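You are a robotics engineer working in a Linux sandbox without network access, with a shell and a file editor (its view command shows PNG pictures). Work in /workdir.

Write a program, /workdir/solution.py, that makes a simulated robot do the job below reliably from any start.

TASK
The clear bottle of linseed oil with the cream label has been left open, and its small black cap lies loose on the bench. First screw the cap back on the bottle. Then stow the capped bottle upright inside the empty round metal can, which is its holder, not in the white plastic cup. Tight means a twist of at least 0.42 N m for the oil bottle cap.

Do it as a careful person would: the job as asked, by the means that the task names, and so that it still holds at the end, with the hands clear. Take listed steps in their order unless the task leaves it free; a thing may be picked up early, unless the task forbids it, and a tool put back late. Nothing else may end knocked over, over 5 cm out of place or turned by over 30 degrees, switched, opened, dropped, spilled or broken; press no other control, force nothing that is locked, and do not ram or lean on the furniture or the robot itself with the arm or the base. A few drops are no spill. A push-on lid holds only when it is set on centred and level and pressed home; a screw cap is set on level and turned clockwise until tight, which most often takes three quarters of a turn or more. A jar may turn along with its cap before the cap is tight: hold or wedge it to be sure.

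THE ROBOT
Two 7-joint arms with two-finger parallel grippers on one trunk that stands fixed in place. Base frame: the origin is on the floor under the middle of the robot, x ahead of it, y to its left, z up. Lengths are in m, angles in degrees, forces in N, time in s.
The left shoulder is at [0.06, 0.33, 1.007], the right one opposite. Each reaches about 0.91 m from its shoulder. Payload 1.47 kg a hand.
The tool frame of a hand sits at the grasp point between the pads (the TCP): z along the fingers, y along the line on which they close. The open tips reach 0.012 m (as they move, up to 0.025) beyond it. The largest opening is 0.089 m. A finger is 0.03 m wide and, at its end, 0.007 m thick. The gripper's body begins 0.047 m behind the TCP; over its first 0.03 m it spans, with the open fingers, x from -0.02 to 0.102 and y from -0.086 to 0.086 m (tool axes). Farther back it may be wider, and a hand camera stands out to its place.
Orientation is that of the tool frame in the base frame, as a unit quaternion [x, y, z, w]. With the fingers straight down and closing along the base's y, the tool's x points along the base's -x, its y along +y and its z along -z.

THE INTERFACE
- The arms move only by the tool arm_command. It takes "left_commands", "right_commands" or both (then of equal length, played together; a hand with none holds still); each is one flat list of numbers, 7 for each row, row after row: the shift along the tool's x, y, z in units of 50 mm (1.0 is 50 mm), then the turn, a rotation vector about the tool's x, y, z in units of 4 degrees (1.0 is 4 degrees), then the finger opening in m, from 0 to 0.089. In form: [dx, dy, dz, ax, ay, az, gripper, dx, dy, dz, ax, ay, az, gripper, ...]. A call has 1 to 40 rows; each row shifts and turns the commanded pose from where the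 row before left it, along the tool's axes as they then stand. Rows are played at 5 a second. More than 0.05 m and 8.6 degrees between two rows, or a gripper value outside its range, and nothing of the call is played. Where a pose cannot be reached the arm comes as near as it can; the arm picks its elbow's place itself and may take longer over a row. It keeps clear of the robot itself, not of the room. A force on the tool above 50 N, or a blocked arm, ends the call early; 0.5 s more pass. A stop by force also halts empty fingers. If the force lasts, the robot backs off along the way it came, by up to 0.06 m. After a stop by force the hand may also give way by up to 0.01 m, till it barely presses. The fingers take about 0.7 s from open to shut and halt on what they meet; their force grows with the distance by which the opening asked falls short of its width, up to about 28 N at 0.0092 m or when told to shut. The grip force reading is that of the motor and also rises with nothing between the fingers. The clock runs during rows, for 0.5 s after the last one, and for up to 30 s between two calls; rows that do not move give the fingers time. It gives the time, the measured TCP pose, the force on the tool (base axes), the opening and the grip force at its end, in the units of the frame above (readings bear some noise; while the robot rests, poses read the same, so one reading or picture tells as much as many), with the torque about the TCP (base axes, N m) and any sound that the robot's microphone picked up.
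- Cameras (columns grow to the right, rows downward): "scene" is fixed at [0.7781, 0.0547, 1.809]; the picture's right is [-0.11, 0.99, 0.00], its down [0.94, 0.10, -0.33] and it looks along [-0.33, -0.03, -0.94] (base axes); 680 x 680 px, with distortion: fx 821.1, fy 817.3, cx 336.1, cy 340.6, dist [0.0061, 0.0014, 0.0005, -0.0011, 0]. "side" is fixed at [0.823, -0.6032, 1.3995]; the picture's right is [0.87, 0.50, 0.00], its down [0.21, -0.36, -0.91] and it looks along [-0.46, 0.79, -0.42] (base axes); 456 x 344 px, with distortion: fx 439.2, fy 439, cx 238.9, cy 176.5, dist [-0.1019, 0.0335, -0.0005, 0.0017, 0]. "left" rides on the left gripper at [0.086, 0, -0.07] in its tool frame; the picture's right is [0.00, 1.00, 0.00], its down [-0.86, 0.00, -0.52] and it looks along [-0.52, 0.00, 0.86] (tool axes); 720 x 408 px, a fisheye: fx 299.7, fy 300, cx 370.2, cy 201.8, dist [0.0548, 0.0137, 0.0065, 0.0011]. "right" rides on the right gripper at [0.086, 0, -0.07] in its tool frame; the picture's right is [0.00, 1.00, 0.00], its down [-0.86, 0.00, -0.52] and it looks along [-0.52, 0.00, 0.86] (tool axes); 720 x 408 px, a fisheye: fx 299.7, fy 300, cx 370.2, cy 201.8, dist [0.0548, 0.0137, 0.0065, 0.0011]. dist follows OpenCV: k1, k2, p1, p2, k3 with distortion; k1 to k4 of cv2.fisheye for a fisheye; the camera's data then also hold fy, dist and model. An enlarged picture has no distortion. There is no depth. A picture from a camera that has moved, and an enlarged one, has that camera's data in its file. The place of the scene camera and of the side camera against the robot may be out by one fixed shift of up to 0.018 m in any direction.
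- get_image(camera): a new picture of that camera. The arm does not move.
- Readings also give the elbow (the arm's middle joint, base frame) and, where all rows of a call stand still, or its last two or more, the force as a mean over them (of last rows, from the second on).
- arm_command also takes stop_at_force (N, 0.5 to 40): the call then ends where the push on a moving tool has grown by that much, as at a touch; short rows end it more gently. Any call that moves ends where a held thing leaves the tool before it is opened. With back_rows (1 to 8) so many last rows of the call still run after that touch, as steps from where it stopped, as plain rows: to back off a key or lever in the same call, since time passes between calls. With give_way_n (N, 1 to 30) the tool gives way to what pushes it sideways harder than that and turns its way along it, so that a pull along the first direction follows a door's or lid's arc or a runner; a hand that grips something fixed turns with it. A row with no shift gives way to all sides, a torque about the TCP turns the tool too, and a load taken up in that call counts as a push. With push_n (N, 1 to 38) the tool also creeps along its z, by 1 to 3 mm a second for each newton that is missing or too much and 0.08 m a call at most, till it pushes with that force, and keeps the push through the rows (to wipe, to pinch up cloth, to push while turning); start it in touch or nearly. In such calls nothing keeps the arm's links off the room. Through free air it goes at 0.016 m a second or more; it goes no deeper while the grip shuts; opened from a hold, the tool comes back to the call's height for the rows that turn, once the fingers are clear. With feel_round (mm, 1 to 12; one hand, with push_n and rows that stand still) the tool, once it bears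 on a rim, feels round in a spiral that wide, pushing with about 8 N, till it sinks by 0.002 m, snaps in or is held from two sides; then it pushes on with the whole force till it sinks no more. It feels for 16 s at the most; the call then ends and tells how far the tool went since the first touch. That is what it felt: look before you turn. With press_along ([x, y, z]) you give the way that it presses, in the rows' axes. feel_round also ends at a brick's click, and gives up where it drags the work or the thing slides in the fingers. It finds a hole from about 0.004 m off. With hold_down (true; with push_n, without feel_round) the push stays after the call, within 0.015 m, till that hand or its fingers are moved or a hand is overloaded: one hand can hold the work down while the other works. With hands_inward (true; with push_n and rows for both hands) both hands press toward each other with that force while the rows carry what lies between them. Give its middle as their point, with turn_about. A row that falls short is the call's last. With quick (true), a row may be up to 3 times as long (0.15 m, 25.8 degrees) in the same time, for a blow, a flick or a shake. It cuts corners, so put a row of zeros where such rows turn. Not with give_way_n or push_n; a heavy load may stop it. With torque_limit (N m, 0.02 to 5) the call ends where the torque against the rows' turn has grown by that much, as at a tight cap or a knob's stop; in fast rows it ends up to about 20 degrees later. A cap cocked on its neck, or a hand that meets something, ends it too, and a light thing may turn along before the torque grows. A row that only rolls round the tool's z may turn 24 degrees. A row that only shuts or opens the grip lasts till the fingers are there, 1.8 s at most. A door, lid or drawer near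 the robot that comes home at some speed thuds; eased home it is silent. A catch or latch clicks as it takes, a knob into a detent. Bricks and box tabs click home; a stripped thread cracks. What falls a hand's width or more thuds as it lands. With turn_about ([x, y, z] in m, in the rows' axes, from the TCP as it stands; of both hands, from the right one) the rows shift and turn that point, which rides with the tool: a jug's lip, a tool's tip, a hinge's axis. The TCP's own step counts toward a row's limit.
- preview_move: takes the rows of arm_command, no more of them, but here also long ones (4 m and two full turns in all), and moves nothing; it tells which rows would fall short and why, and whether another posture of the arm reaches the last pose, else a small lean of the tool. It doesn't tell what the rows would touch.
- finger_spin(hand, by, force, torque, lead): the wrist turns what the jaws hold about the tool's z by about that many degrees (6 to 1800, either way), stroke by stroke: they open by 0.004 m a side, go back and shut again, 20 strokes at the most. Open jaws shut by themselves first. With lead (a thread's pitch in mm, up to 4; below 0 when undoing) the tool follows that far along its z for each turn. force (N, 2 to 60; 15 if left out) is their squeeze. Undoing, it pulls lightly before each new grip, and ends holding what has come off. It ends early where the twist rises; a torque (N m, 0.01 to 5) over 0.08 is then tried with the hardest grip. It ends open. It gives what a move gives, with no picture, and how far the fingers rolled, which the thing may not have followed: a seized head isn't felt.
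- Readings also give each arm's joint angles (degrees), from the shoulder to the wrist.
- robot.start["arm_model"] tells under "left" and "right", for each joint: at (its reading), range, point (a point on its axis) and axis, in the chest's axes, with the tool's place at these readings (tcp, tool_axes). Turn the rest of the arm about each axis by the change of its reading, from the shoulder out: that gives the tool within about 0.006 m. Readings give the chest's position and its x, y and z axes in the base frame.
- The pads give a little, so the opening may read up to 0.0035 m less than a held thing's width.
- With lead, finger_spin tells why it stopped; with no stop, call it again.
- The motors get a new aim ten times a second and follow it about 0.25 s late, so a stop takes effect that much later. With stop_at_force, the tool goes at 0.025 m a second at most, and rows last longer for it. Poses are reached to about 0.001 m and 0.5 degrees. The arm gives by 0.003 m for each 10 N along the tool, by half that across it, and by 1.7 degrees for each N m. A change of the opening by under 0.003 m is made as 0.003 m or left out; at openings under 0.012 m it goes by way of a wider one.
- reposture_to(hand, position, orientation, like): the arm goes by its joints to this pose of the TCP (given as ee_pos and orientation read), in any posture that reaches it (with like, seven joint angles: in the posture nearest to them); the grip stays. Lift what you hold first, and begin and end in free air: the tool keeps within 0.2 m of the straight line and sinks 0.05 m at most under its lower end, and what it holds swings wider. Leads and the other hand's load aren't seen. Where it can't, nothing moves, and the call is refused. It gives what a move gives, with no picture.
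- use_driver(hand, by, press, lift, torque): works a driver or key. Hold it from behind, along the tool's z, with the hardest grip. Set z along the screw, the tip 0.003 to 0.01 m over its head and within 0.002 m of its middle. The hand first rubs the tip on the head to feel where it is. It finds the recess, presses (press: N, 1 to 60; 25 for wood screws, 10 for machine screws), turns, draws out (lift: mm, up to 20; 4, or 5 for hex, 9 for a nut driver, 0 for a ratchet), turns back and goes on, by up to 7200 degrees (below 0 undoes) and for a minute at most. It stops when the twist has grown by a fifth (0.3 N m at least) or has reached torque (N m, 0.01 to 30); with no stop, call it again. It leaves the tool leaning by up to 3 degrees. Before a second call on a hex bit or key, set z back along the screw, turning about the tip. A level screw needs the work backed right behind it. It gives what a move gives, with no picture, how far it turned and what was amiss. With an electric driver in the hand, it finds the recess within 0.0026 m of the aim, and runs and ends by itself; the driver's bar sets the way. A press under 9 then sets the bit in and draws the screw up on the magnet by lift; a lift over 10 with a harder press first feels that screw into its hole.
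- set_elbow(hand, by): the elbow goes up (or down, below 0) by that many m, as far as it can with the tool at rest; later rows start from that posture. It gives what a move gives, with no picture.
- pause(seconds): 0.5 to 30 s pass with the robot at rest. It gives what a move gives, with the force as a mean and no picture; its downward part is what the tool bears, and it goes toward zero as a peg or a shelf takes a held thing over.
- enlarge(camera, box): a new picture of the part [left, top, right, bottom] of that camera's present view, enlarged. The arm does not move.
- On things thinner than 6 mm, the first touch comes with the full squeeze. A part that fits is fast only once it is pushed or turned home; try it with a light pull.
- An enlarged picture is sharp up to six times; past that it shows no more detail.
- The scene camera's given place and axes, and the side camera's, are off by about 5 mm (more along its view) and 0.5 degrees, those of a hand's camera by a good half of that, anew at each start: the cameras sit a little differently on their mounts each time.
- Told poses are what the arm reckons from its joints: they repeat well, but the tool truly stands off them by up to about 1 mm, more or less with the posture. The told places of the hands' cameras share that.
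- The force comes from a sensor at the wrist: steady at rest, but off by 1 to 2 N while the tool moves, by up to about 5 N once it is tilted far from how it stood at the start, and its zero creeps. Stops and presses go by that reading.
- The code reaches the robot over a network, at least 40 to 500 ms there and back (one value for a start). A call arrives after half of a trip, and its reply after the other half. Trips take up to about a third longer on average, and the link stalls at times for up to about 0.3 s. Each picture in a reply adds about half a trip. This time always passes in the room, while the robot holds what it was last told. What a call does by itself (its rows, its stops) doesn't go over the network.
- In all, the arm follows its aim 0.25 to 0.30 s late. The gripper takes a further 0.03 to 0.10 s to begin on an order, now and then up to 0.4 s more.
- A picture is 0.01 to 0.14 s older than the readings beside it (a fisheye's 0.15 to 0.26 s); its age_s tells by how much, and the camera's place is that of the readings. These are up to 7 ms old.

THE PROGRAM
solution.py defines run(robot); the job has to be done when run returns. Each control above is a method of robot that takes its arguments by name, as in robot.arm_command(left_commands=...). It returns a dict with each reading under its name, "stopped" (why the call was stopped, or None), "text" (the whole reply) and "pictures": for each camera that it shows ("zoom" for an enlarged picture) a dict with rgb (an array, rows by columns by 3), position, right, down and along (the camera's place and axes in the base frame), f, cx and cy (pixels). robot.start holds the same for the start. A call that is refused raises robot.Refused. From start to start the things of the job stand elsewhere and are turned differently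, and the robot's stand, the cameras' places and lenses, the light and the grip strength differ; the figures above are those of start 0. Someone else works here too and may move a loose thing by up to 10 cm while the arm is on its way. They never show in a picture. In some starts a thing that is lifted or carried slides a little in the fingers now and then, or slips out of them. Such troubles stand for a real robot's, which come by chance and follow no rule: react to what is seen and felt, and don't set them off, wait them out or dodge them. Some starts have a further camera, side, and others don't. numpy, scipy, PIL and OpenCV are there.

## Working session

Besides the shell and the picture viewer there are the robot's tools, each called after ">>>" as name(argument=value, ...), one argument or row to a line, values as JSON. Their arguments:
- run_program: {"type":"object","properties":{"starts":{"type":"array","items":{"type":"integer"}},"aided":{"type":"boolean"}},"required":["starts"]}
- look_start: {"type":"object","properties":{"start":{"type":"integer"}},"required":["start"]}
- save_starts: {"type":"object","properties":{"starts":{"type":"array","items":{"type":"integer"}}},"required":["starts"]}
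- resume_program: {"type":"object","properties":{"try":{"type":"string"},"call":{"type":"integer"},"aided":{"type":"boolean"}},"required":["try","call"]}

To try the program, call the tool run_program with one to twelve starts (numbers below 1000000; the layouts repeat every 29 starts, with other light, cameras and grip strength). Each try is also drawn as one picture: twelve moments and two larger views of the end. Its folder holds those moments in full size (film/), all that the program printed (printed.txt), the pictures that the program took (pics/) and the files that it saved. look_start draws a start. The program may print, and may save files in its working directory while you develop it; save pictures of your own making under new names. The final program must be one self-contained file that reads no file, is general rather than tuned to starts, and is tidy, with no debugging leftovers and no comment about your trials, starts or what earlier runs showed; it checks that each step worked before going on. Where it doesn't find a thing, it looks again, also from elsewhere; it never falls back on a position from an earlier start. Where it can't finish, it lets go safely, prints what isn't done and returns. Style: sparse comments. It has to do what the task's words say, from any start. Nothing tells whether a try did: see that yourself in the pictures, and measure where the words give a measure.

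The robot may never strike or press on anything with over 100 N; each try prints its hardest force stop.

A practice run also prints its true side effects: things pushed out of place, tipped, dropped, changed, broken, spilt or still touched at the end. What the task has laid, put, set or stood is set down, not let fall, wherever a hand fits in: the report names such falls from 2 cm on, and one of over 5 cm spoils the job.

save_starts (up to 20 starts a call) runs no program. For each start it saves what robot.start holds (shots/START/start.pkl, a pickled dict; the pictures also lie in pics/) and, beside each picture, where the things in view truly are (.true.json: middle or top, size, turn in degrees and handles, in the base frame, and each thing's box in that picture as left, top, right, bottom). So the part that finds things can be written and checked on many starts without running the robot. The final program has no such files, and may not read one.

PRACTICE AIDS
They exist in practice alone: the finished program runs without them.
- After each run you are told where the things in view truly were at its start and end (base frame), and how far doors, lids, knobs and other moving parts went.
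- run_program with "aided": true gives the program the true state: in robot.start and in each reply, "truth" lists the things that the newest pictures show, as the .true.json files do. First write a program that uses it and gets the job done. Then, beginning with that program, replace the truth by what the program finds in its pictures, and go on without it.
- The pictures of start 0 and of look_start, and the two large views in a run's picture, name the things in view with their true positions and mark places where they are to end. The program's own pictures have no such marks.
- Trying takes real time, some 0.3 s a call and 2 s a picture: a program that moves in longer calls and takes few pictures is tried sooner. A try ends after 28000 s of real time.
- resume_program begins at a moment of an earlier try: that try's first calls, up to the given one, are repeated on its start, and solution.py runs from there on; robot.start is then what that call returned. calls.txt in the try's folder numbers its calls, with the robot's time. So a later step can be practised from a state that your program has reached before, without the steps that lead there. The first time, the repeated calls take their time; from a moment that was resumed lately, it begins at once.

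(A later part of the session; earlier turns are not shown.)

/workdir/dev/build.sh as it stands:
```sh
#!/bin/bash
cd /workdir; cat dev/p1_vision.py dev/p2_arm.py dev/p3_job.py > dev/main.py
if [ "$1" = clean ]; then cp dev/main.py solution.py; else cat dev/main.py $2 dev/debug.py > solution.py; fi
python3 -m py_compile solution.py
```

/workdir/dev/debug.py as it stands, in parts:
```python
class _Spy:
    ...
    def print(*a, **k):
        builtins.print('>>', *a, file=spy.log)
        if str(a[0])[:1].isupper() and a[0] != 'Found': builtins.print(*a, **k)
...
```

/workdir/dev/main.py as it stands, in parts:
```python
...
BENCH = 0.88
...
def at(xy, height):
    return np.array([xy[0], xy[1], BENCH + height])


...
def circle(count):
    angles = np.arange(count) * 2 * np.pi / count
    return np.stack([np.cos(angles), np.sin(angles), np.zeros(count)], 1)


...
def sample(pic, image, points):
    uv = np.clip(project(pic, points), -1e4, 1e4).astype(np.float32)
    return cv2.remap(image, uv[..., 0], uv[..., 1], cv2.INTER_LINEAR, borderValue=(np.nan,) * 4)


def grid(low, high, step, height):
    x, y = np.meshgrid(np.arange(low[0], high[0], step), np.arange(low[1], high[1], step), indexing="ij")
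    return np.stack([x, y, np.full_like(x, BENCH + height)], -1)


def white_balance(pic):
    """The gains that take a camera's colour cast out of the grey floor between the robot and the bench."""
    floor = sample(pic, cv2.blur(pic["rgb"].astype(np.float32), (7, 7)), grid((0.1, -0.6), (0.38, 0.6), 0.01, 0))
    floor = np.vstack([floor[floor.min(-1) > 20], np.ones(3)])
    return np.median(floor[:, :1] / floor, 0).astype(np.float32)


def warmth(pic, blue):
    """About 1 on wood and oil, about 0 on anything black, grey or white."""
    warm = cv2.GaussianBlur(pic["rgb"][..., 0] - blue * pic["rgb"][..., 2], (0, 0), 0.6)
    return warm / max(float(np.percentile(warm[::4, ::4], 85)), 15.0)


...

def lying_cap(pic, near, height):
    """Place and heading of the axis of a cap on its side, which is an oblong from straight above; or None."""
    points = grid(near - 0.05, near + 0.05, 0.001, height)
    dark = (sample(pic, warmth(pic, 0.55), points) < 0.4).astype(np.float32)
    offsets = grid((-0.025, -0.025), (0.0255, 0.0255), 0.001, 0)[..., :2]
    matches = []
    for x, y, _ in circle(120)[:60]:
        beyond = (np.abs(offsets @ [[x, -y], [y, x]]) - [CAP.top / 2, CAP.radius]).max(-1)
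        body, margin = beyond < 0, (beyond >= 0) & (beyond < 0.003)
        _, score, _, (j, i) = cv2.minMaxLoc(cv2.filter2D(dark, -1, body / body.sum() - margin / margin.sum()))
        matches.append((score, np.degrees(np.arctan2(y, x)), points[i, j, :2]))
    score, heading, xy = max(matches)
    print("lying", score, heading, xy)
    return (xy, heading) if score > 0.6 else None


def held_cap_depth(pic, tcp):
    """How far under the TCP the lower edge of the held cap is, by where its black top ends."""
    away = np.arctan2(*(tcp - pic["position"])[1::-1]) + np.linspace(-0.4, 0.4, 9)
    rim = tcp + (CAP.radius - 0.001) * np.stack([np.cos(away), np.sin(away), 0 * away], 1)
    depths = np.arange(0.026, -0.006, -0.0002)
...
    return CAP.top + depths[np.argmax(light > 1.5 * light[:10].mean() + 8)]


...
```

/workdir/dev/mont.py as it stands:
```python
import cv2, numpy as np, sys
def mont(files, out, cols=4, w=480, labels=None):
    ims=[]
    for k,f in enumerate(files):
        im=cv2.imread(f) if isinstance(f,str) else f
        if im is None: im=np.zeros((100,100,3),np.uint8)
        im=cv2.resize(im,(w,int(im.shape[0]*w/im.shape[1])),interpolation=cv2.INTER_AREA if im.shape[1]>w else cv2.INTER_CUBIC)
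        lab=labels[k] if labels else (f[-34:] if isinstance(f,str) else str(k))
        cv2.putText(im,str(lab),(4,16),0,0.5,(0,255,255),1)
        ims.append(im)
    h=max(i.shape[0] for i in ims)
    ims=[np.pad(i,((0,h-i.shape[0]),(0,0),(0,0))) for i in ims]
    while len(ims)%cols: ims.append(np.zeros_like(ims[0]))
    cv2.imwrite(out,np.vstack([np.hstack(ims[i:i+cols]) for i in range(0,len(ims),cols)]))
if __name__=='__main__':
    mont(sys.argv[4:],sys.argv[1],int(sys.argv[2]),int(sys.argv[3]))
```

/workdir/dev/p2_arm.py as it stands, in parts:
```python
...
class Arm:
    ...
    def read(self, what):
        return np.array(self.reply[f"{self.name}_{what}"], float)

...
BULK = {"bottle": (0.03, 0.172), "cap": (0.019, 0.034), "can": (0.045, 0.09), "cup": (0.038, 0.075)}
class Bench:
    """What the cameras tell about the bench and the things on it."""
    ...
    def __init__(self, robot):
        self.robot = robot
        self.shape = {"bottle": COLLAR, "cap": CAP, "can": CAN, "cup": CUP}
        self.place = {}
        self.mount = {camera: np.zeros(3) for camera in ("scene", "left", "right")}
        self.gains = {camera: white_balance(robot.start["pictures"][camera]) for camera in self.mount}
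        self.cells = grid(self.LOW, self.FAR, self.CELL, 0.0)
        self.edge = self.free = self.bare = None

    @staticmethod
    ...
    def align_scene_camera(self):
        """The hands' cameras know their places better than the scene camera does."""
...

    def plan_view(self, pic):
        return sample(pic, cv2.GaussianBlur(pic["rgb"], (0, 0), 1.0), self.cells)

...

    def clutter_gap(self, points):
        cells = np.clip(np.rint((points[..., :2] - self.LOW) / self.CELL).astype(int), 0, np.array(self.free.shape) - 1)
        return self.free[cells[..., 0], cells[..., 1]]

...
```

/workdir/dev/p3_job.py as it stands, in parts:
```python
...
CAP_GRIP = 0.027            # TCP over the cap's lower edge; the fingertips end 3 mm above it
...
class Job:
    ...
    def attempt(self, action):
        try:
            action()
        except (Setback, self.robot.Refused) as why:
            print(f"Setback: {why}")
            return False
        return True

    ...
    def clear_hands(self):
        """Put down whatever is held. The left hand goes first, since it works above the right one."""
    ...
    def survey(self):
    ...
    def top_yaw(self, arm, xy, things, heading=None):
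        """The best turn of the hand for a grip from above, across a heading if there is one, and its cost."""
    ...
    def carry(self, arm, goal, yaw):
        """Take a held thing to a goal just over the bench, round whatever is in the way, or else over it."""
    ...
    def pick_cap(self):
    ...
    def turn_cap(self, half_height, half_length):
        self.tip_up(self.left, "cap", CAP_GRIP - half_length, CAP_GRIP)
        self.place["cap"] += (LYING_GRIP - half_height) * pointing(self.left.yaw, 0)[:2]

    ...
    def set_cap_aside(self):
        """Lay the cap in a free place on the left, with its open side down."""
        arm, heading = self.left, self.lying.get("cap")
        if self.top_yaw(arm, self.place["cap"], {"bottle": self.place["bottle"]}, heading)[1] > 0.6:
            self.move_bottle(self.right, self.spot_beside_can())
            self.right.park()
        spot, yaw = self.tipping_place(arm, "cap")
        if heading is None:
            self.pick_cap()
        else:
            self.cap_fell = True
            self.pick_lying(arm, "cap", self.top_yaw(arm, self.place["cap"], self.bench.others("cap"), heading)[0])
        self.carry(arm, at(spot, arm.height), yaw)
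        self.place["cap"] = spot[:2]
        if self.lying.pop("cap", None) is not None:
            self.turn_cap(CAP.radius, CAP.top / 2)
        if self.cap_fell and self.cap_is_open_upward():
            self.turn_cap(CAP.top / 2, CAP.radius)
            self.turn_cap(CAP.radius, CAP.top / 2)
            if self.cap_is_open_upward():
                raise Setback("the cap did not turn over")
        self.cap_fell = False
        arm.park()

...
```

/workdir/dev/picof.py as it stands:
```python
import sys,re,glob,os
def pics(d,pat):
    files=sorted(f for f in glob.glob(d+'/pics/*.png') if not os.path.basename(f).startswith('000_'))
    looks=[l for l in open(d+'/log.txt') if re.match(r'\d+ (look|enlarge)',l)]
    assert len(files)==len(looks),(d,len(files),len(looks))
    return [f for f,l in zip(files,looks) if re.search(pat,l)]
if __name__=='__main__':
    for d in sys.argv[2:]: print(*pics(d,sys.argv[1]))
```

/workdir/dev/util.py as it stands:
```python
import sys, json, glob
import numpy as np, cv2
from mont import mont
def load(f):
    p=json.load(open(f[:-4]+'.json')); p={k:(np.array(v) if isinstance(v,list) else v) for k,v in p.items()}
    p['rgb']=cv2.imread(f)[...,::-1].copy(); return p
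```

>>> run_program(
  starts=[97,117,243],
  aided=true,
)

```text
start 97: the program ran to its end; ended at 267 s after 169 calls; force stops 0; side effects: oil bottle/cap was dropped, not set down; picture: runs/031_start97/film.png
truly, at the start (base frame, m): linseed oil bottle middle [0.717, 0.189, 0.964], turned -54.0 degrees; quench can middle [0.582, -0.247, 0.925], turned -46.0 degrees; vice screw bar middle [0.358, 0.67, 0.926], turned to 0.0 degrees (shut 0.0, open 200.0); vice jaw middle [0.433, 0.67, 0.95], slid to -0.0 (shut 0.0, open 0.08); mixing cup middle [0.63, 0.0, 0.918], turned 180.0 degrees
truly, at the end (base frame, m): linseed oil bottle middle [0.717, 0.189, 0.964], turned -54.0 degrees; quench can middle [0.582, -0.247, 0.925], turned -46.0 degrees; oil bottle cap middle [0.562, 0.394, 0.888], turned -6.0 degrees; cordless drill middle [0.722, -0.446, 0.991], turned -120.0 degrees; vice jaw middle [0.433, 0.67, 0.95], slid to -0.0 (shut 0.0, open 0.08); vice screw bar middle [0.358, 0.67, 0.926], turned to 0.0 degrees (shut 0.0, open 200.0)
truly, parts that move: vice screw bar turns from 0 (shut) to 200 (open) degrees: 0 at the start, 0 to 0 on the way, 0 at the end; vice jaw slides from 0 (shut) to 80 (open) mm: -0 at the start, -0 to -0 on the way, -0 at the end; left side bench drawer slides from 0 (shut) to 385 (open) mm: 0 at the start, 0 to 0 on the way, 0 at the end
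Dropped ([0.469, 0.355, 0.888], 0)
After True ([0.557, 0.391, 0.888], 0) [0.568 0.39 ]
Dropped ([0.565, 0.329, 0.888], 0)
After True ([0.565, 0.349, 0.888], 0) [0.568 0.35 ]
Dropped ([0.465, 0.361, 0.888], 0)
After True ([0.562, 0.394, 0.888], 0) [0.568 0.39 ]

start 117: the program crashed; ended at 44 s after 22 calls; force stops 0; side effects: none; picture: runs/031_start117/film.png
truly, at the start (base frame, m): linseed oil bottle middle [0.793, 0.023, 0.964], turned -132.0 degrees; quench can middle [0.561, -0.036, 0.925], turned -119.0 degrees; oil bottle cap middle [0.6, 0.15, 0.888], turned 180.0 degrees
truly, at the end (base frame, m): linseed oil bottle middle [0.793, 0.023, 0.964], turned -132.0 degrees; quench can middle [0.561, -0.036, 0.925], turned -119.0 degrees; oil bottle cap middle [0.702, 0.383, 0.888], turned 110.0 degrees; vice jaw middle [0.483, 0.57, 0.95], slid to -0.0 (shut 0.0, open 0.08); g clamp middle [0.9, 0.3, 0.893], turned -100.0 degrees; vice screw bar middle [0.408, 0.57, 0.926], turned to 0.0 degrees (shut 0.0, open 200.0); mixing cup middle [0.68, -0.1, 0.918], turned 180.0 degrees
truly, parts that move: vice jaw slides from 0 (shut) to 80 (open) mm: -0 at the start, -0 to -0 on the way, -0 at the end; vice screw bar turns from 0 (shut) to 200 (open) degrees: 0 at the start, 0 to 0 on the way, 0 at the end; left side bench drawer slides from 0 (shut) to 385 (open) mm: 0 at the start, 0 to 0 on the way, 0 at the end
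Traceback (most recent call last):
  File "solution.py", line 1111, in run
    _run(spy)
    ~~~~^^^^^
  File "solution.py", line 1059, in run
    arm.move(at(xy, [0.09, 0.2, 0.13][k]), yaw, pitch)
    ~~~~~~~~^^^^^^^^^^^^^^^^^^^^^^^^^^^^^^^^^^^^^^^^^^
  File "solution.py", line 310, in move
    raise Setback(stopped or f"the {self.name} hand fell short of its aim")
<run_path>.Setback: stopped in row 11 (left hand): the held thing left the tool; the commanded pose is now the measured one

start 243: the program ran to its end; ended at 411 s after 393 calls; force stops 0; side effects: oil bottle/cap on the floor; picture: runs/031_start243/film.png
truly, at the start (base frame, m): linseed oil bottle middle [0.595, 0.048, 0.964], turned 73.0 degrees; quench can middle [0.507, -0.448, 0.925], turned 36.0 degrees; vice jaw middle [0.433, 0.57, 0.95], slid to -0.0 (shut 0.0, open 0.08); vice screw bar middle [0.358, 0.57, 0.926], turned to 0.0 degrees (shut 0.0, open 200.0); mixing cup middle [0.63, -0.1, 0.918], turned 180.0 degrees
truly, at the end (base frame, m): linseed oil bottle middle [0.572, -0.336, 0.964], turned 51.0 degrees; quench can middle [0.507, -0.448, 0.925], turned 36.0 degrees; mixing cup middle [0.63, -0.1, 0.918], turned 180.0 degrees; g clamp middle [0.85, 0.3, 0.893], turned -100.0 degrees; left side bench drawer middle [0.658, 0.272, 0.741], slid to 0.0 (shut 0.0, open 0.385); cordless drill middle [0.722, -0.546, 0.991], turned -120.0 degrees
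truly, parts that move: vice jaw slides from 0 (shut) to 80 (open) mm: -0 at the start, -0 to -0 on the way, -0 at the end; vice screw bar turns from 0 (shut) to 200 (open) degrees: 0 at the start, 0 to 0 on the way, 0 at the end; left side bench drawer slides from 0 (shut) to 385 (open) mm: 0 at the start, 0 to 0 on the way, 0 at the end; right side bench drawer slides from 0 (shut) to 385 (open) mm: 0 at the start, 0 to 0 on the way, 0 at the end
Dropped ([0.456, 0.328, 0.888], 0)
After True ([0.583, 0.329, 0.888], 0) [0.584 0.33 ]
Dropped ([0.546, 0.332, 0.888], 0)
After True ([0.584, 0.329, 0.888], 0) [0.584 0.33 ]
Dropped None
Setback: the cap is not where it was
Dropped None
Setback: the cap is not where it was
After False None [0.90795209 0.04069509]
```

```bash
cd /workdir; grep -h -E '>> (probe|tipping|lying)' runs/031_*/log.txt | head -30; python3 - <<'E'
p='/workdir/dev/p3_job.py'; s=open(p).read()
s=s.replace('''        if self.top_yaw(arm, self.place["cap"], {"bottle": self.place["bottle"]}, heading)[1] > 0.6:
''','''        cost, without = (self.top_yaw(arm, self.place["cap"], things, heading)[1]
                         for things in ({"bottle": self.place["bottle"]}, {}))
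        if cost - without > 0.5:
''')
open(p,'w').write(s)
E
cat > dev/x4.py <<'E'


def truth(robot):
    r = robot.get_image(camera="scene")
    return {t["name"].split()[-1]: (t["centre"], t.get("tilt")) for t in r["truth"]}


def run(robot):
    j = Job(robot); arm = j.left
    rng = np.random.default_rng(int(abs(robot.start["pictures"]["scene"]["position"][0]) * 1e4))
    j.bench.align_scene_camera()
    j.clear_hands(); j.survey()
    for k in range(3):
        def upset():
            j.pick_cap()
            xy = np.array((j.bench.edge + rng.uniform(0.07, 0.11), rng.uniform(0.2, 0.33)))
            j.carry(arm, at(xy, CAP_GRIP), rng.uniform(-30, 40))
            j.place["cap"] = xy
            j.turn_cap(CAP.top / 2, CAP.radius)
            if k == 1: j.turn_cap(CAP.radius, CAP.top / 2)
        j.attempt(upset)
        j.cap_fell = True
        def rec():
            j.clear_hands(); print("Dropped", truth(robot).get("cap"), j.place.get("cap")); j.survey(); j.set_cap_aside()
        ok = any(j.attempt(rec) for _ in range(2))
        print("After", ok, truth(robot).get("cap"), j.place.get("cap"))
        if not ok: break
E
dev/build.sh dbg dev/x4.py
```

```text
>> tipping 0.04025679072139195 [0.584 0.33  0.911] 0.0
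>> probe True 0.04379999999999995
>> tipping 0.013097119181476284 [0.584 0.33  0.911] 0.0
>> probe True 0.04359999999999997
>> tipping 0.11034204240616191 [0.604 0.25  0.911] 0.0
>> lying 0.0 177.0 [ 0.57  -0.398]
>> lying 0.0 177.0 [ 0.586 -0.026]
>> tipping 0.11071399030207016 [0.604 0.25  0.911] 0.0
>> tipping 0.040893558809482214 [0.568 0.39  0.911] 0.0
>> probe True 0.04400000000000004
>> tipping 0.02020108881761873 [0.568 0.35  0.911] 0.0
>> probe True 0.04379999999999995
>> tipping 0.04174995382431068 [0.568 0.39  0.911] 0.0
>> probe True 0.04379999999999995
```

>>> run_program(
  starts=[97,117,243],
  aided=true,
)

```text
start 97: the program ran to its end; ended at 551 s after 330 calls; force stops 0; side effects: none; picture: runs/032_start97/film.png
truly, at the start (base frame, m): linseed oil bottle middle [0.717, 0.189, 0.964], turned -54.0 degrees; quench can middle [0.582, -0.247, 0.925], turned -46.0 degrees; vice screw bar middle [0.358, 0.67, 0.926], turned to 0.0 degrees (shut 0.0, open 200.0); vice jaw middle [0.433, 0.67, 0.95], slid to -0.0 (shut 0.0, open 0.08); mixing cup middle [0.63, 0.0, 0.918], turned 180.0 degrees
truly, at the end (base frame, m): linseed oil bottle middle [0.717, 0.189, 0.964], turned -54.0 degrees; quench can middle [0.582, -0.247, 0.925], turned -46.0 degrees; cordless drill middle [0.722, -0.446, 0.991], turned -120.0 degrees; oil bottle cap middle [0.665, 0.349, 0.888], turned 66.0 degrees; vice jaw middle [0.433, 0.67, 0.95], slid to -0.0 (shut 0.0, open 0.08); vice screw bar middle [0.358, 0.67, 0.926], turned to 0.0 degrees (shut 0.0, open 200.0)
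truly, parts that move: vice screw bar turns from 0 (shut) to 200 (open) degrees: 0 at the start, 0 to 0 on the way, 0 at the end; vice jaw slides from 0 (shut) to 80 (open) mm: -0 at the start, -0 to -0 on the way, -0 at the end; left side bench drawer slides from 0 (shut) to 385 (open) mm: 0 at the start, 0 to 0 on the way, 0 at the end
Dropped ([0.547, 0.28, 0.897], 90) [0.54480751 0.2789668 ]
After True ([0.665, 0.348, 0.888], 0) [0.66699984 0.34995098]
Dropped ([0.582, 0.276, 0.888], 180) [0.57971821 0.27676763]
After True ([0.635, 0.35, 0.888], 0) [0.63399982 0.35009227]
Dropped ([0.536, 0.257, 0.897], 90) [0.53545826 0.25552219]
After True ([0.665, 0.349, 0.888], 0) [0.6669993 0.3503642]

start 117: the program ran to its end; ended at 606 s after 371 calls; force stops 0; side effects: none; picture: runs/032_start117/film.png
truly, at the start (base frame, m): linseed oil bottle middle [0.793, 0.023, 0.964], turned -132.0 degrees; quench can middle [0.561, -0.036, 0.925], turned -119.0 degrees; oil bottle cap middle [0.6, 0.15, 0.888], turned 180.0 degrees
truly, at the end (base frame, m): linseed oil bottle middle [0.793, 0.023, 0.964], turned -132.0 degrees; quench can middle [0.561, -0.036, 0.925], turned -119.0 degrees; vice jaw middle [0.483, 0.57, 0.95], slid to -0.0 (shut 0.0, open 0.08); vice screw bar middle [0.408, 0.57, 0.926], turned to 0.0 degrees (shut 0.0, open 200.0); oil bottle cap middle [0.643, 0.309, 0.888], turned 45.0 degrees
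truly, parts that move: vice jaw slides from 0 (shut) to 80 (open) mm: -0 at the start, -0 to -0 on the way, -0 at the end; vice screw bar turns from 0 (shut) to 200 (open) degrees: 0 at the start, 0 to 0 on the way, 0 at the end; left side bench drawer slides from 0 (shut) to 385 (open) mm: 0 at the start, 0 to 0 on the way, 0 at the end
Dropped ([0.612, 0.277, 0.897], 90) [0.61126331 0.27525728]
Setback: the left hand fell short of its aim
Dropped ([0.658, 0.29, 0.897], 88) [0.6619998  0.29012339]
After True ([0.629, 0.29, 0.888], 0) [0.62899984 0.28990625]
Dropped ([0.626, 0.352, 0.888], 180) [0.62674161 0.35150976]
After True ([0.661, 0.31, 0.888], 0) [0.66199963 0.31020756]
Dropped ([0.551, 0.298, 0.888], 180) [0.58468269 0.29428537]
After True ([0.643, 0.309, 0.888], 0) [0.64199995 0.30996489]

start 243: the program ran to its end; ended at 191 s after 228 calls; force stops 0; side effects: none; picture: runs/032_start243/film.png
truly, at the start (base frame, m): linseed oil bottle middle [0.595, 0.048, 0.964], turned 73.0 degrees; quench can middle [0.507, -0.448, 0.925], turned 36.0 degrees; vice jaw middle [0.433, 0.57, 0.95], slid to -0.0 (shut 0.0, open 0.08); vice screw bar middle [0.358, 0.57, 0.926], turned to 0.0 degrees (shut 0.0, open 200.0); mixing cup middle [0.63, -0.1, 0.918], turned 180.0 degrees
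truly, at the end (base frame, m): linseed oil bottle middle [0.595, 0.048, 0.964], turned 73.0 degrees; quench can middle [0.507, -0.448, 0.925], turned 36.0 degrees; oil bottle cap middle [0.552, 0.239, 0.897], turned 82.0 degrees; vice jaw middle [0.433, 0.57, 0.95], slid to -0.0 (shut 0.0, open 0.08); cordless drill middle [0.722, -0.546, 0.991], turned -120.0 degrees; mixing cup middle [0.63, -0.1, 0.918], turned 180.0 degrees
truly, parts that move: vice jaw slides from 0 (shut) to 80 (open) mm: -0 at the start, -0 to -0 on the way, -0 at the end; vice screw bar turns from 0 (shut) to 200 (open) degrees: 0 at the start, 0 to 0 on the way, 0 at the end; left side bench drawer slides from 0 (shut) to 385 (open) mm: 0 at the start, 0 to 0 on the way, 0 at the end; right side bench drawer slides from 0 (shut) to 385 (open) mm: 0 at the start, 0 to 0 on the way, 0 at the end
Dropped ([0.552, 0.239, 0.897], 90) [0.55038927 0.23134296]
Setback: the cap is not to be seen
Dropped ([0.552, 0.239, 0.897], 90) None
Setback: the cap is not to be seen
After False ([0.552, 0.239, 0.897], 90) None
```

```bash
cd /workdir; for s in 97 117 243; do echo == $s; grep -h -E '>> (probe|tipping|lying|found)' runs/032_start$s/log.txt | cut -c1-200; done; grep -B6 'fell short' runs/032_start117/log.txt | cut -c1-330; rm -f /tmp/m.png; python3 dev/mont.py /tmp/m.png 4 400 $(python3 dev/picof.py 'look<survey|find_fallen' runs/032_start243 | tr ' ' '\n' | head -12)
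```

```text
== 97
>> found {'can': [0.582, -0.248], 'cup': [0.63, 0.001], 'bottle': [0.718, 0.192], 'cap': [0.549, 0.254]} 0.4280000000000001 {}
>> lying 0.6970317363739014 18.0 [0.548 0.277]
>> found {'can': [0.582, -0.248], 'cup': [0.63, 0.001], 'bottle': [0.718, 0.192], 'cap': [0.548, 0.277]} 0.4280000000000001 {'cap': np.float64(18.0)}
>> tipping 0.03771765916975216 [0.568 0.35  0.911] 0.0
>> probe False 0.035699999999999954
>> probe True 0.04379999999999995
>> found {'can': [0.582, -0.248], 'cup': [0.63, 0.001], 'bottle': [0.718, 0.192], 'cap': [0.581, 0.281]} 0.4280000000000001 {}
>> tipping 0.03559294416692087 [0.568 0.35  0.911] 0.0
>> probe False 0.0363
>> probe True 0.04379999999999995
>> lying 0.697773814201355 18.0 [0.538 0.255]
>> found {'can': [0.582, -0.248], 'cup': [0.63, 0.001], 'bottle': [0.718, 0.192], 'cap': [0.538, 0.255]} 0.4280000000000001 {'cap': np.float64(18.0)}
>> tipping 0.04430568848204437 [0.568 0.35  0.911] 0.0
>> probe False 0.03610000000000002
>> probe True 0.04390000000000005
== 117
>> found {'can': [0.557, -0.038], 'cup': [0.679, -0.102], 'bottle': [0.793, 0.023], 'cap': [0.599, 0.151]} 0.47600000000000015 {}
>> lying 0.6929271817207336 0.0 [0.615 0.275]
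>> found {'can': [0.562, -0.036], 'cup': [0.679, -0.102], 'bottle': [0.793, 0.023], 'cap': [0.615, 0.275]} 0.47600000000000015 {'cap': np.float64(0.0)}
>> tipping 0.007262231062145979 [0.596 0.29  0.911] 0.0
>> probe False 0.035499999999999976
>> lying 0.7099089622497559 0.0 [0.66  0.288]
>> found {'can': [0.562, -0.037], 'cup': [0.679, -0.102], 'bottle': [0.793, 0.023], 'cap': [0.66, 0.288]} 0.47600000000000015 {'cap': np.float64(0.0)}
>> tipping 0.019209372712298587 [0.596 0.29  0.911] 0.0
>> probe True 0.04369999999999996
>> found {'can': [0.562, -0.037], 'cup': [0.679, -0.102], 'bottle': [0.793, 0.023], 'cap': [0.626, 0.356]} 0.47600000000000015 {}
>> tipping 0.017000222229000564 [0.596 0.31  0.911] 0.0
>> probe False 0.03620000000000001
>> probe True 0.04400000000000004
>> found {'can': [0.562, -0.036], 'cup': [0.679, -0.102], 'bottle': [0.793, 0.023], 'cap': [0.55, 0.301]} 0.47600000000000015 {}
>> tipping 0.00821238953219875 [0.576 0.31  0.911] 0.0
>> probe False 0.03600000000000003
>> probe True 0.04379999999999995
== 243
>> found {'can': [0.504, -0.451], 'cup': [0.628, -0.102], 'bottle': [0.593, 0.046], 'cap': [0.547, 0.151]} 0.4240000000000001 {}
110 move<tip_up<turn_cap<set_cap_aside<rec  t174.4 l [0.6787,0.2906,0.9107] F[-0.1,0.7,-0.2] w0.0516 g0.1 q[8,67,-28,22,25,112,-2] 
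111 set_grip<clasp<tip_up<turn_cap<set_cap_aside<rec  t176.0 l [0.6787,0.2901,0.9109] F[-0.3,0.4,-0.1] w0.0396 g0.0 q[8,67,-28,22,25,112,-2] 
112 set_grip<clasp<tip_up<turn_cap<set_cap_aside<rec  t177.5 l [0.6786,0.2901,0.911] F[-0.3,0.4,0.2] w0.0336 g27.7 q[8,67,-28,22,25,112,-2] 
113 move<tip_up<turn_cap<set_cap_aside<rec  t178.5 l [0.6786,0.2901,0.911] F[-0.4,0.4,0.2] w0.0336 g28.1 q[8,67,-28,22,25,112,-2] left hand out of reach,approached as far as the arm can: row 1 (row 1: the arm is stretched; short by 0.007 m and 1.0 degrees)
114 rest<move<tip_up<turn_cap<set_cap_aside<rec  
115 move<tip_up<turn_cap<set_cap_aside<rec  t180.8 l [0.6781,0.2904,0.9122] F[-0.2,0.5,-0.2] w0.0336 g28.1 q[9,67,-28,22,25,112,-2] left hand out of reach,approached as far as the arm can: row 1 (row 1: the arm is stretched; short by 0.005 m and 0.0 degrees) #cap[0.658,0.29,0.898]^90
>> Setback: the left hand fell short of its aimTraceback (most recent call last):
  File "/workdir/dev/picof.py", line 8, in <module>
    for d in sys.argv[2:]: print(*pics(d,sys.argv[1]))
                                  ~~~~^^^^^^^^^^^^^^^
  File "/workdir/dev/picof.py", line 5, in pics
    assert len(files)==len(looks),(d,len(files),len(looks))
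           ^^^^^^^^^^^^^^^^^^^^^^
AssertionError: ('runs/032_start243', 137, 134)
Traceback (most recent call last):
  File "/workdir/dev/mont.py", line 16, in <module>
    mont(sys.argv[4:],sys.argv[1],int(sys.argv[2]),int(sys.argv[3]))
    ~~~~^^^^^^^^^^^^^^^^^^^^^^^^^^^^^^^^^^^^^^^^^^^^^^^^^^^^^^^^^^^^
  File "/workdir/dev/mont.py", line 11, in mont
    h=max(i.shape[0] for i in ims)
ValueError: max() iterable argument is empty
```

View /tmp/m.png

```text
The path /tmp/m.png does not exist. Please provide a valid path.
```

```bash
cd /workdir; python3 - <<'E'
p='/workdir/dev/p1_vision.py'; s=open(p).read()
a=s.index('def lying_cap('); b=s.index('def held_cap_depth(')
s=s[:a]+'''def blackness(pic, points):
    red = pic["rgb"][..., 0]
    return (sample(pic, warmth(pic, 0.8), points) < 0.45) & (sample(pic, red, points) < 0.7 * np.percentile(red, 85))


def black_spots(pic, low, high):
    """The middles of black patches that are larger than a hole in the bench and not much larger than the cap."""
    step = 0.002
    points = grid(low, high, step, 0.0)
    count, _, stats, middles = cv2.connectedComponentsWithStats(np.uint8(ndimage.binary_opening(blackness(pic, points), iterations=2)))
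    return [low + step * middles[i, ::-1] for i in range(1, count)
            if 3.8e-4 < stats[i, cv2.CC_STAT_AREA] * step ** 2 < 15e-4 and stats[i, 2:4].max() * step < 0.07]


def lying_cap(pic, near, height):
    """A cap on its side is an oblong from straight above: its place and its heading away from any oil, or None."""
    points = grid(near - 0.05, near + 0.05, 0.001, height)
    black = blackness(pic, points).astype(np.float32)
    offsets = grid((-0.025, -0.025), (0.0255, 0.0255), 0.001, 0)[..., :2]
    matches = []
    for x, y, _ in circle(120)[:60]:
        beyond = (np.abs(offsets @ [[x, -y], [y, x]]) - [CAP.top / 2, CAP.radius]).max(-1)
        body, margin = beyond < -0.0005, (beyond > 0.0005) & (beyond < 0.004)
        _, score, _, (j, i) = cv2.minMaxLoc(cv2.filter2D(black, -1, body / body.sum() - margin / margin.sum()))
        matches.append((score, points[i, j], np.array([x, y, 0])))
    score, middle, axis = max(matches, key=lambda match: match[0])
    beside = sample(pic, pic["rgb"], middle + np.outer([-1, 1], np.linspace(0.025, 0.05, 20))[..., None] * axis)
    amber = np.median(np.nan_to_num(beside[..., 0] / (beside[..., 2] + 10)), 1)
    axis *= 1 if amber[0] > amber[1] else -1
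    print("lying", round(score, 2), axis.round(2), middle, amber)
    return (middle[:2], np.degrees(np.arctan2(axis[1], axis[0]))) if score > 0.65 else None


'''+s[b:]
open(p,'w').write(s)
p='/workdir/dev/p2_arm.py'; s=open(p).read()
a=s.index('    def plan_view('); b=s.index('    def clutter_gap(')
s=s[:a]+'''    def find_edge(self, pic):
        points = grid(self.LOW, self.FAR, self.CELL, 0.0)
        warm = sample(pic, warmth(pic, 0.8), points)
        rise = np.nansum(np.clip(warm[4:] - warm[:-4], -0.5, 0.8), axis=1)
        self.edge = points[2 + np.argmax(ndimage.gaussian_filter1d(rise, 1)), 0, 0]

    def map_clutter(self, pic):
        """Find how far each spot of the bench is from whatever lies about besides the known things."""
        points = grid(self.LOW, self.FAR, self.CELL, 0.0)
        rgb = sample(pic, cv2.GaussianBlur(pic["rgb"], (0, 0), 1.0), points)
        tint = -np.diff(rgb, axis=-1) / (rgb.sum(-1, keepdims=True) + 30)
        wood = np.median(tint[sample(pic, warmth(pic, 0.8), points) > 0.6], 0)
        other = np.linalg.norm(tint - wood, axis=-1) > 0.7 * np.linalg.norm(wood)
        other &= (rgb[..., 0] < 230) & (points[..., 0] > self.edge + 0.02)
        for name, xy in self.place.items():
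            radius, height = BULK[name]
            for level in np.linspace(0, height, 6):
                ray = pic["position"] + (points - pic["position"]) * (1 - level / (pic["position"][2] - BENCH))
                other &= np.linalg.norm(ray[..., :2] - xy, axis=-1) > radius + 0.012
        other = ndimage.binary_opening(other, np.ones((6, 6)))
        self.free = ndimage.distance_transform_edt(~other) * self.CELL if other.any() else np.ones(other.shape)

'''+s[b:]
s=s.replace('''        self.cells = grid(self.LOW, self.FAR, self.CELL, 0.0)
        self.edge = self.free = self.bare = None
''','''        self.edge = self.free = None
''')
open(p,'w').write(s)
E
dev/build.sh dbg; cat > /tmp/c.py <<'E'
import sys,glob; sys.path.insert(0,'/workdir/dev')
from main import *
from util import load
import pickle
np.set_printoptions(precision=3,suppress=True)
def L(f,s):
    p=load(f); cam=f.split('_')[-1][:-4]
    if cam=='zoom': cam='left'
    st=pickle.load(open(f'/workdir/shots/{s}/start.pkl','rb'))['pictures'][cam] if s!=97 else load(f'/workdir/runs/032_start97/pics/000_{cam}.png')
    p['rgb']=p['rgb']*white_balance(st); return p
for f,s,e in [('028_start97/pics/105_scene',97,.428),('028_start97/pics/107_left',97,.428),('029_start1/pics/154_scene',1,.476),('029_start1/pics/156_left',1,.476)]:
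    print(f,np.array(black_spots(L(f'/workdir/runs/{f}.png',s),np.array([e+0.004,-0.8]),Bench.FAR)).tolist())
for f in sorted(glob.glob('/workdir/runs/032_start243/pics/*_[lrs][eic][fge]*.png'))[3:20]:
    print(f[-14:],np.round(black_spots(L(f,243),np.array([.428,-0.8]),Bench.FAR),3).tolist())
lying_cap(L('/workdir/runs/028_start97/pics/108_zoom.png',97),np.array([.562,.208]),0.017)
lying_cap(L('/workdir/runs/028_start97/pics/107_left.png',97),np.array([.562,.208]),0.017)
lying_cap(L('/workdir/runs/029_start1/pics/157_zoom.png',1),np.array([.505,.391]),0.03)
lying_cap(L('/workdir/runs/029_start1/pics/156_left.png',1),np.array([.505,.391]),0.03)
lying_cap(L('/workdir/runs/028_start97/pics/107_left.png',97),np.array([.49,.25]),0.017)
E
python3 /tmp/c.py 2>&1 | cut -c1-250
```

```text
028_start97/pics/105_scene [[0.5648888888888889, 0.20711111111111102], [0.8668942307692308, -0.5570769230769231]]
028_start97/pics/107_left [[0.5637551020408164, 0.20665306122448968]]
029_start1/pics/154_scene [[0.4993167259786477, 0.40973665480427046], [0.7096481481481481, -0.08253703703703708]]
029_start1/pics/156_left [[0.5120830188679245, 0.3937962264150945]]
/009_scene.png []
s/013_left.png [[0.481, -0.431], [0.55, 0.147], [0.812, -0.789]]
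s/018_left.png [[0.778, 0.197]]
/049_scene.png []
/050_scene.png []
/060_right.png [[0.555, 0.261]]
s/073_left.png [[0.879, -0.225]]
/085_right.png []
s/096_left.png [[0.56, 0.234], [1.031, -0.61]]
/107_right.png [[0.543, 0.26], [0.859, 0.425]]
s/119_left.png []
/132_right.png []
s/143_left.png [[0.552, 0.234]]
/154_scene.png []
/155_scene.png []
/165_right.png [[0.555, 0.262]]
s/177_left.png []
lying 0.99 [-0.31  0.95  0.  ] [0.563 0.206 0.897] [1.226 1.222]
lying 0.97 [ 0.31 -0.95 -0.  ] [0.563 0.206 0.897] [1.223 1.243]
lying 0.83 [-0.31  0.95  0.  ] [0.504 0.392 0.91 ] [1.361 1.203]
lying 0.68 [-0.31  0.95  0.  ] [0.505 0.393 0.91 ] [1.367 1.204]
lying 0.45 [-0.84  0.54  0.  ] [0.492 0.261 0.897] [1.244 1.213]
```

```bash
cd /workdir; wc -l dev/p*.py; cat dev/build.sh; cat dev/p1_vision.py
```

```text
   201 dev/p1_vision.py
   162 dev/p1_vision_v2.py
   336 dev/p2_arm.py
   275 dev/p2_arm_v1.py
   310 dev/p2_arm_v2.py
   505 dev/p3_job.py
   345 dev/p3_job_v1.py
   373 dev/p3_job_v2.py
     8 dev/picof.py
    11 dev/postures.py
  2526 total
#!/bin/bash
cd /workdir; cat dev/p1_vision.py dev/p2_arm.py dev/p3_job.py > dev/main.py
if [ "$1" = clean ]; then cp dev/main.py solution.py; else cat dev/main.py $2 dev/debug.py > solution.py; fi
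python3 -m py_compile solution.py
"""Screw the cap on the linseed oil bottle and stand the bottle in the metal can.

The left hand brings the open bottle to the front of the bench. The right hand holds it
there while the left hand screws the cap on, and then carries it into the can.
"""
from collections import namedtuple

import cv2
import numpy as np
from scipy import ndimage
from scipy.spatial.transform import Rotation

BENCH = 0.88
UP = np.array([0.0, 0.0, 1.0])

# An upright round outline: outer radius, upper and lower edge over the bench, inner radius
# of a ring, and the share of blue to take from red so that it stands out from the wood.
Outline = namedtuple("Outline", "radius top low inner blue")
CAP = Outline(0.017, 0.016, 0.0, 0.0, 0.82)
COLLAR = Outline(0.0168, 0.151, 0.149, 0.0138, 0.82)
CAPPED = Outline(0.017, 0.1715, 0.149, 0.0, 0.82)
CAN = Outline(0.045, 0.09, 0.09, 0.0, 1.0)
CUP = Outline(0.038, 0.075, 0.075, 0.0, 1.0)


def at(xy, height):
    return np.array([xy[0], xy[1], BENCH + height])


def apart(a, b):
    return float(np.hypot(a[0] - b[0], a[1] - b[1]))


def circle(count):
    angles = np.arange(count) * 2 * np.pi / count
    return np.stack([np.cos(angles), np.sin(angles), np.zeros(count)], 1)


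def project(pic, points):
    d = np.asarray(points, float) - pic["position"]
    x, y, z = d @ pic["right"], d @ pic["down"], d @ pic["along"]
    k = pic.get("dist")
    if pic.get("model") == "fisheye":
        r = np.hypot(x, y) + 1e-12
        t = np.arctan2(r, z)
        scale = t * np.polyval([k[3], k[2], k[1], k[0], 1], t * t) / r
        a, b = x * scale, y * scale
    else:
        z = np.maximum(z, 1e-3)
        a, b = x / z, y / z
        if k is not None:
            r2 = np.minimum(a * a + b * b, 2.0)
            gain = np.polyval([k[4], k[1], k[0], 1], r2)
            a, b = (a * gain + 2 * k[2] * a * b + k[3] * (r2 + 2 * a * a),
                    b * gain + 2 * k[3] * a * b + k[2] * (r2 + 2 * b * b))
    return np.stack([pic["cx"] + pic["f"] * a, pic["cy"] + pic.get("fy", pic["f"]) * b], -1)


def sample(pic, image, points):
    uv = np.clip(project(pic, points), -1e4, 1e4).astype(np.float32)
    return cv2.remap(image, uv[..., 0], uv[..., 1], cv2.INTER_LINEAR, borderValue=(np.nan,) * 4)


def grid(low, high, step, height):
    x, y = np.meshgrid(np.arange(low[0], high[0], step), np.arange(low[1], high[1], step), indexing="ij")
    return np.stack([x, y, np.full_like(x, BENCH + height)], -1)


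def white_balance(pic):
    """The gains that take a camera's colour cast out of the grey floor between the robot and the bench."""
    floor = sample(pic, cv2.blur(pic["rgb"].astype(np.float32), (7, 7)), grid((0.1, -0.6), (0.38, 0.6), 0.01, 0))
    floor = np.vstack([floor[floor.min(-1) > 20], np.ones(3)])
    return np.median(floor[:, :1] / floor, 0).astype(np.float32)


def warmth(pic, blue):
    """About 1 on wood and oil, about 0 on anything black, grey or white."""
    warm = cv2.GaussianBlur(pic["rgb"][..., 0] - blue * pic["rgb"][..., 2], (0, 0), 0.6)
    return warm / max(float(np.percentile(warm[::4, ::4], 85)), 15.0)


def candidates(pic, shape, low, high, count):
    """The places in a rectangle of the bench that best match an outline, as (score, xy)."""
    step, pad = 0.0015, 40
    points = grid(np.subtract(low, pad * step), np.add(high, pad * step), step, shape.top)
    warm = warmth(pic, shape.blue)
    upper = sample(pic, warm, points)
    lower = sample(pic, warm, points - UP * (shape.top - shape.low)) if shape.low < shape.top else upper
    places = points[pad:-pad, pad:-pad]
    to_camera = (pic["position"] - places).astype(np.float32)

    def shifted(plane, offset):
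        i, j = pad + np.rint(offset[:2] / step).astype(int)
        return plane[i:i + places.shape[0], j:j + places.shape[1]]

    score = np.zeros(places.shape[:2], np.float32)
    normals = circle(28)
    for n in normals:
        beyond = n * (shape.radius + 0.003)
        outside = np.where(to_camera @ n > 0, shifted(lower, beyond), shifted(upper, beyond))
        if shape.inner:
            body = shifted(upper, n * (shape.radius + shape.inner) / 2)
            contrast = 2 * (np.minimum(outside, shifted(upper, n * (shape.inner - 0.003))) - body)
        else:
            body = np.maximum(shifted(upper, n * (shape.radius - 0.003)), shifted(upper, n * (shape.radius - 0.009)))
            contrast = outside - body
        score += np.nan_to_num(np.clip(contrast / 0.4, -0.3, 1)) / len(normals)
    found = []
    for _ in range(count):
        i, j = np.unravel_index(np.argmax(score), score.shape)
        found.append((float(score[i, j]), places[i, j, :2]))
        cv2.circle(score, (int(j), int(i)), int(1.5 * shape.radius / step), -1.0, -1)
    return found


Fit = namedtuple("Fit", "xy scale share against")


def fit_outline(pic, shape, xy, span=0.004):
    """Fit an outline to the edges near xy: its place, its size against the known one, its share seen."""
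    middle = at(xy, shape.top)
    pixel = np.linalg.norm(middle - pic["position"]) / pic["f"]
    step = max(pixel / 2, shape.radius / 170)
    blur = max(pixel, shape.radius / 70)
    warm = cv2.GaussianBlur(warmth(pic, shape.blue - 0.27 * (shape.low < shape.top)), (0, 0), 0.7 * blur / pixel)
    normals = circle(72)
    sides = np.ones(len(normals))
    if shape.inner:
        normals, sides = np.vstack([normals, normals]), np.r_[sides, -sides]
    radii = np.where(sides > 0, shape.radius, shape.inner)
    drop = (sides * (normals @ (pic["position"] - middle) - radii) > 0) * (shape.top - shape.low)
    half = int((1.5 * span + 0.1 * shape.radius + 4 * blur) / step)
    offsets = np.arange(-half, half + 1) * step
    points = middle + normals[:, None] * (radii[:, None] + offsets)[..., None] - (drop[:, None] * UP)[:, None]
    profiles = sample(pic, warm, points)
    slope = ndimage.gaussian_filter1d(profiles, 0.7 * blur / step, axis=1, order=1)
    edges = np.nan_to_num(slope * sides[:, None] * 3 * blur / step).clip(0)

    rows = np.arange(len(normals))
    model = np.c_[normals[:, :2], radii]
    shifts = np.arange(-span, span + 1e-9, max(blur, span / 14))
    trials = np.stack(np.meshgrid(shifts, shifts, np.arange(-0.09, 0.091, 0.015)), -1).reshape(-1, 3)
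    votes = np.tanh(edges / 0.25)[rows, half + np.rint(trials @ model.T / step).astype(int)]
    best = trials[np.argmax(votes.sum(1))]
    window = np.arange(-int(2.5 * blur / step), int(2.5 * blur / step) + 1)
    for _ in range(3):
        columns = (half + np.rint(model @ best / step).astype(int)[:, None] + window).clip(0, 2 * half)
        peaks = columns[rows, np.argmax(edges[rows[:, None], columns], 1)]
        good = (edges[rows, peaks] > 0.08) & (np.abs(offsets[peaks] - model @ best) < 1.5 * blur)
        if good.sum() < 10:
            return Fit(middle[:2], 1.0, 0.0, 1.0)
        best = np.linalg.lstsq(model[good], offsets[peaks][good], rcond=None)[0]
    wood = np.nan_to_num(profiles[rows[:, None], columns]).max(1) > 0.45
    return Fit(middle[:2] + best[:2], 1 + best[2], good.mean(), (wood & ~good).mean())


def place_by_size(pic, shape, fit):
    """Where the top of a fitted outline is in space, going by how large it looks."""
    return pic["position"] + (at(fit.xy, shape.top) - pic["position"]) / fit.scale


def blackness(pic, points):
    red = pic["rgb"][..., 0]
    return (sample(pic, warmth(pic, 0.8), points) < 0.45) & (sample(pic, red, points) < 0.7 * np.percentile(red, 85))


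def black_spots(pic, low, high):
    """The middles of black patches that are larger than a hole in the bench and not much larger than the cap."""
    step = 0.002
    points = grid(low, high, step, 0.0)
    count, _, stats, middles = cv2.connectedComponentsWithStats(np.uint8(ndimage.binary_opening(blackness(pic, points), iterations=2)))
    return [low + step * middles[i, ::-1] for i in range(1, count)
            if 3.8e-4 < stats[i, cv2.CC_STAT_AREA] * step ** 2 < 15e-4 and stats[i, 2:4].max() * step < 0.07]


def lying_cap(pic, near, height):
    """A cap on its side is an oblong from straight above: its place and its heading away from any oil, or None."""
    points = grid(near - 0.05, near + 0.05, 0.001, height)
    black = blackness(pic, points).astype(np.float32)
    offsets = grid((-0.025, -0.025), (0.0255, 0.0255), 0.001, 0)[..., :2]
    matches = []
    for x, y, _ in circle(120)[:60]:
        beyond = (np.abs(offsets @ [[x, -y], [y, x]]) - [CAP.top / 2, CAP.radius]).max(-1)
        body, margin = beyond < -0.0005, (beyond > 0.0005) & (beyond < 0.004)
        _, score, _, (j, i) = cv2.minMaxLoc(cv2.filter2D(black, -1, body / body.sum() - margin / margin.sum()))
        matches.append((score, points[i, j], np.array([x, y, 0])))
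    score, middle, axis = max(matches, key=lambda match: match[0])
    beside = sample(pic, pic["rgb"], middle + np.outer([-1, 1], np.linspace(0.025, 0.05, 20))[..., None] * axis)
    amber = np.median(np.nan_to_num(beside[..., 0] / (beside[..., 2] + 10)), 1)
    axis *= 1 if amber[0] > amber[1] else -1
    print("lying", round(score, 2), axis.round(2), middle, amber)
    return (middle[:2], np.degrees(np.arctan2(axis[1], axis[0]))) if score > 0.65 else None


def held_cap_depth(pic, tcp):
    """How far under the TCP the lower edge of the held cap is, by where its black top ends."""
    away = np.arctan2(*(tcp - pic["position"])[1::-1]) + np.linspace(-0.4, 0.4, 9)
    rim = tcp + (CAP.radius - 0.001) * np.stack([np.cos(away), np.sin(away), 0 * away], 1)
    depths = np.arange(0.026, -0.006, -0.0002)
    light = np.median(sample(pic, pic["rgb"].mean(2), rim[:, None] - depths[:, None] * UP), 0)
    return CAP.top + depths[np.argmax(light > 1.5 * light[:10].mean() + 8)]
```

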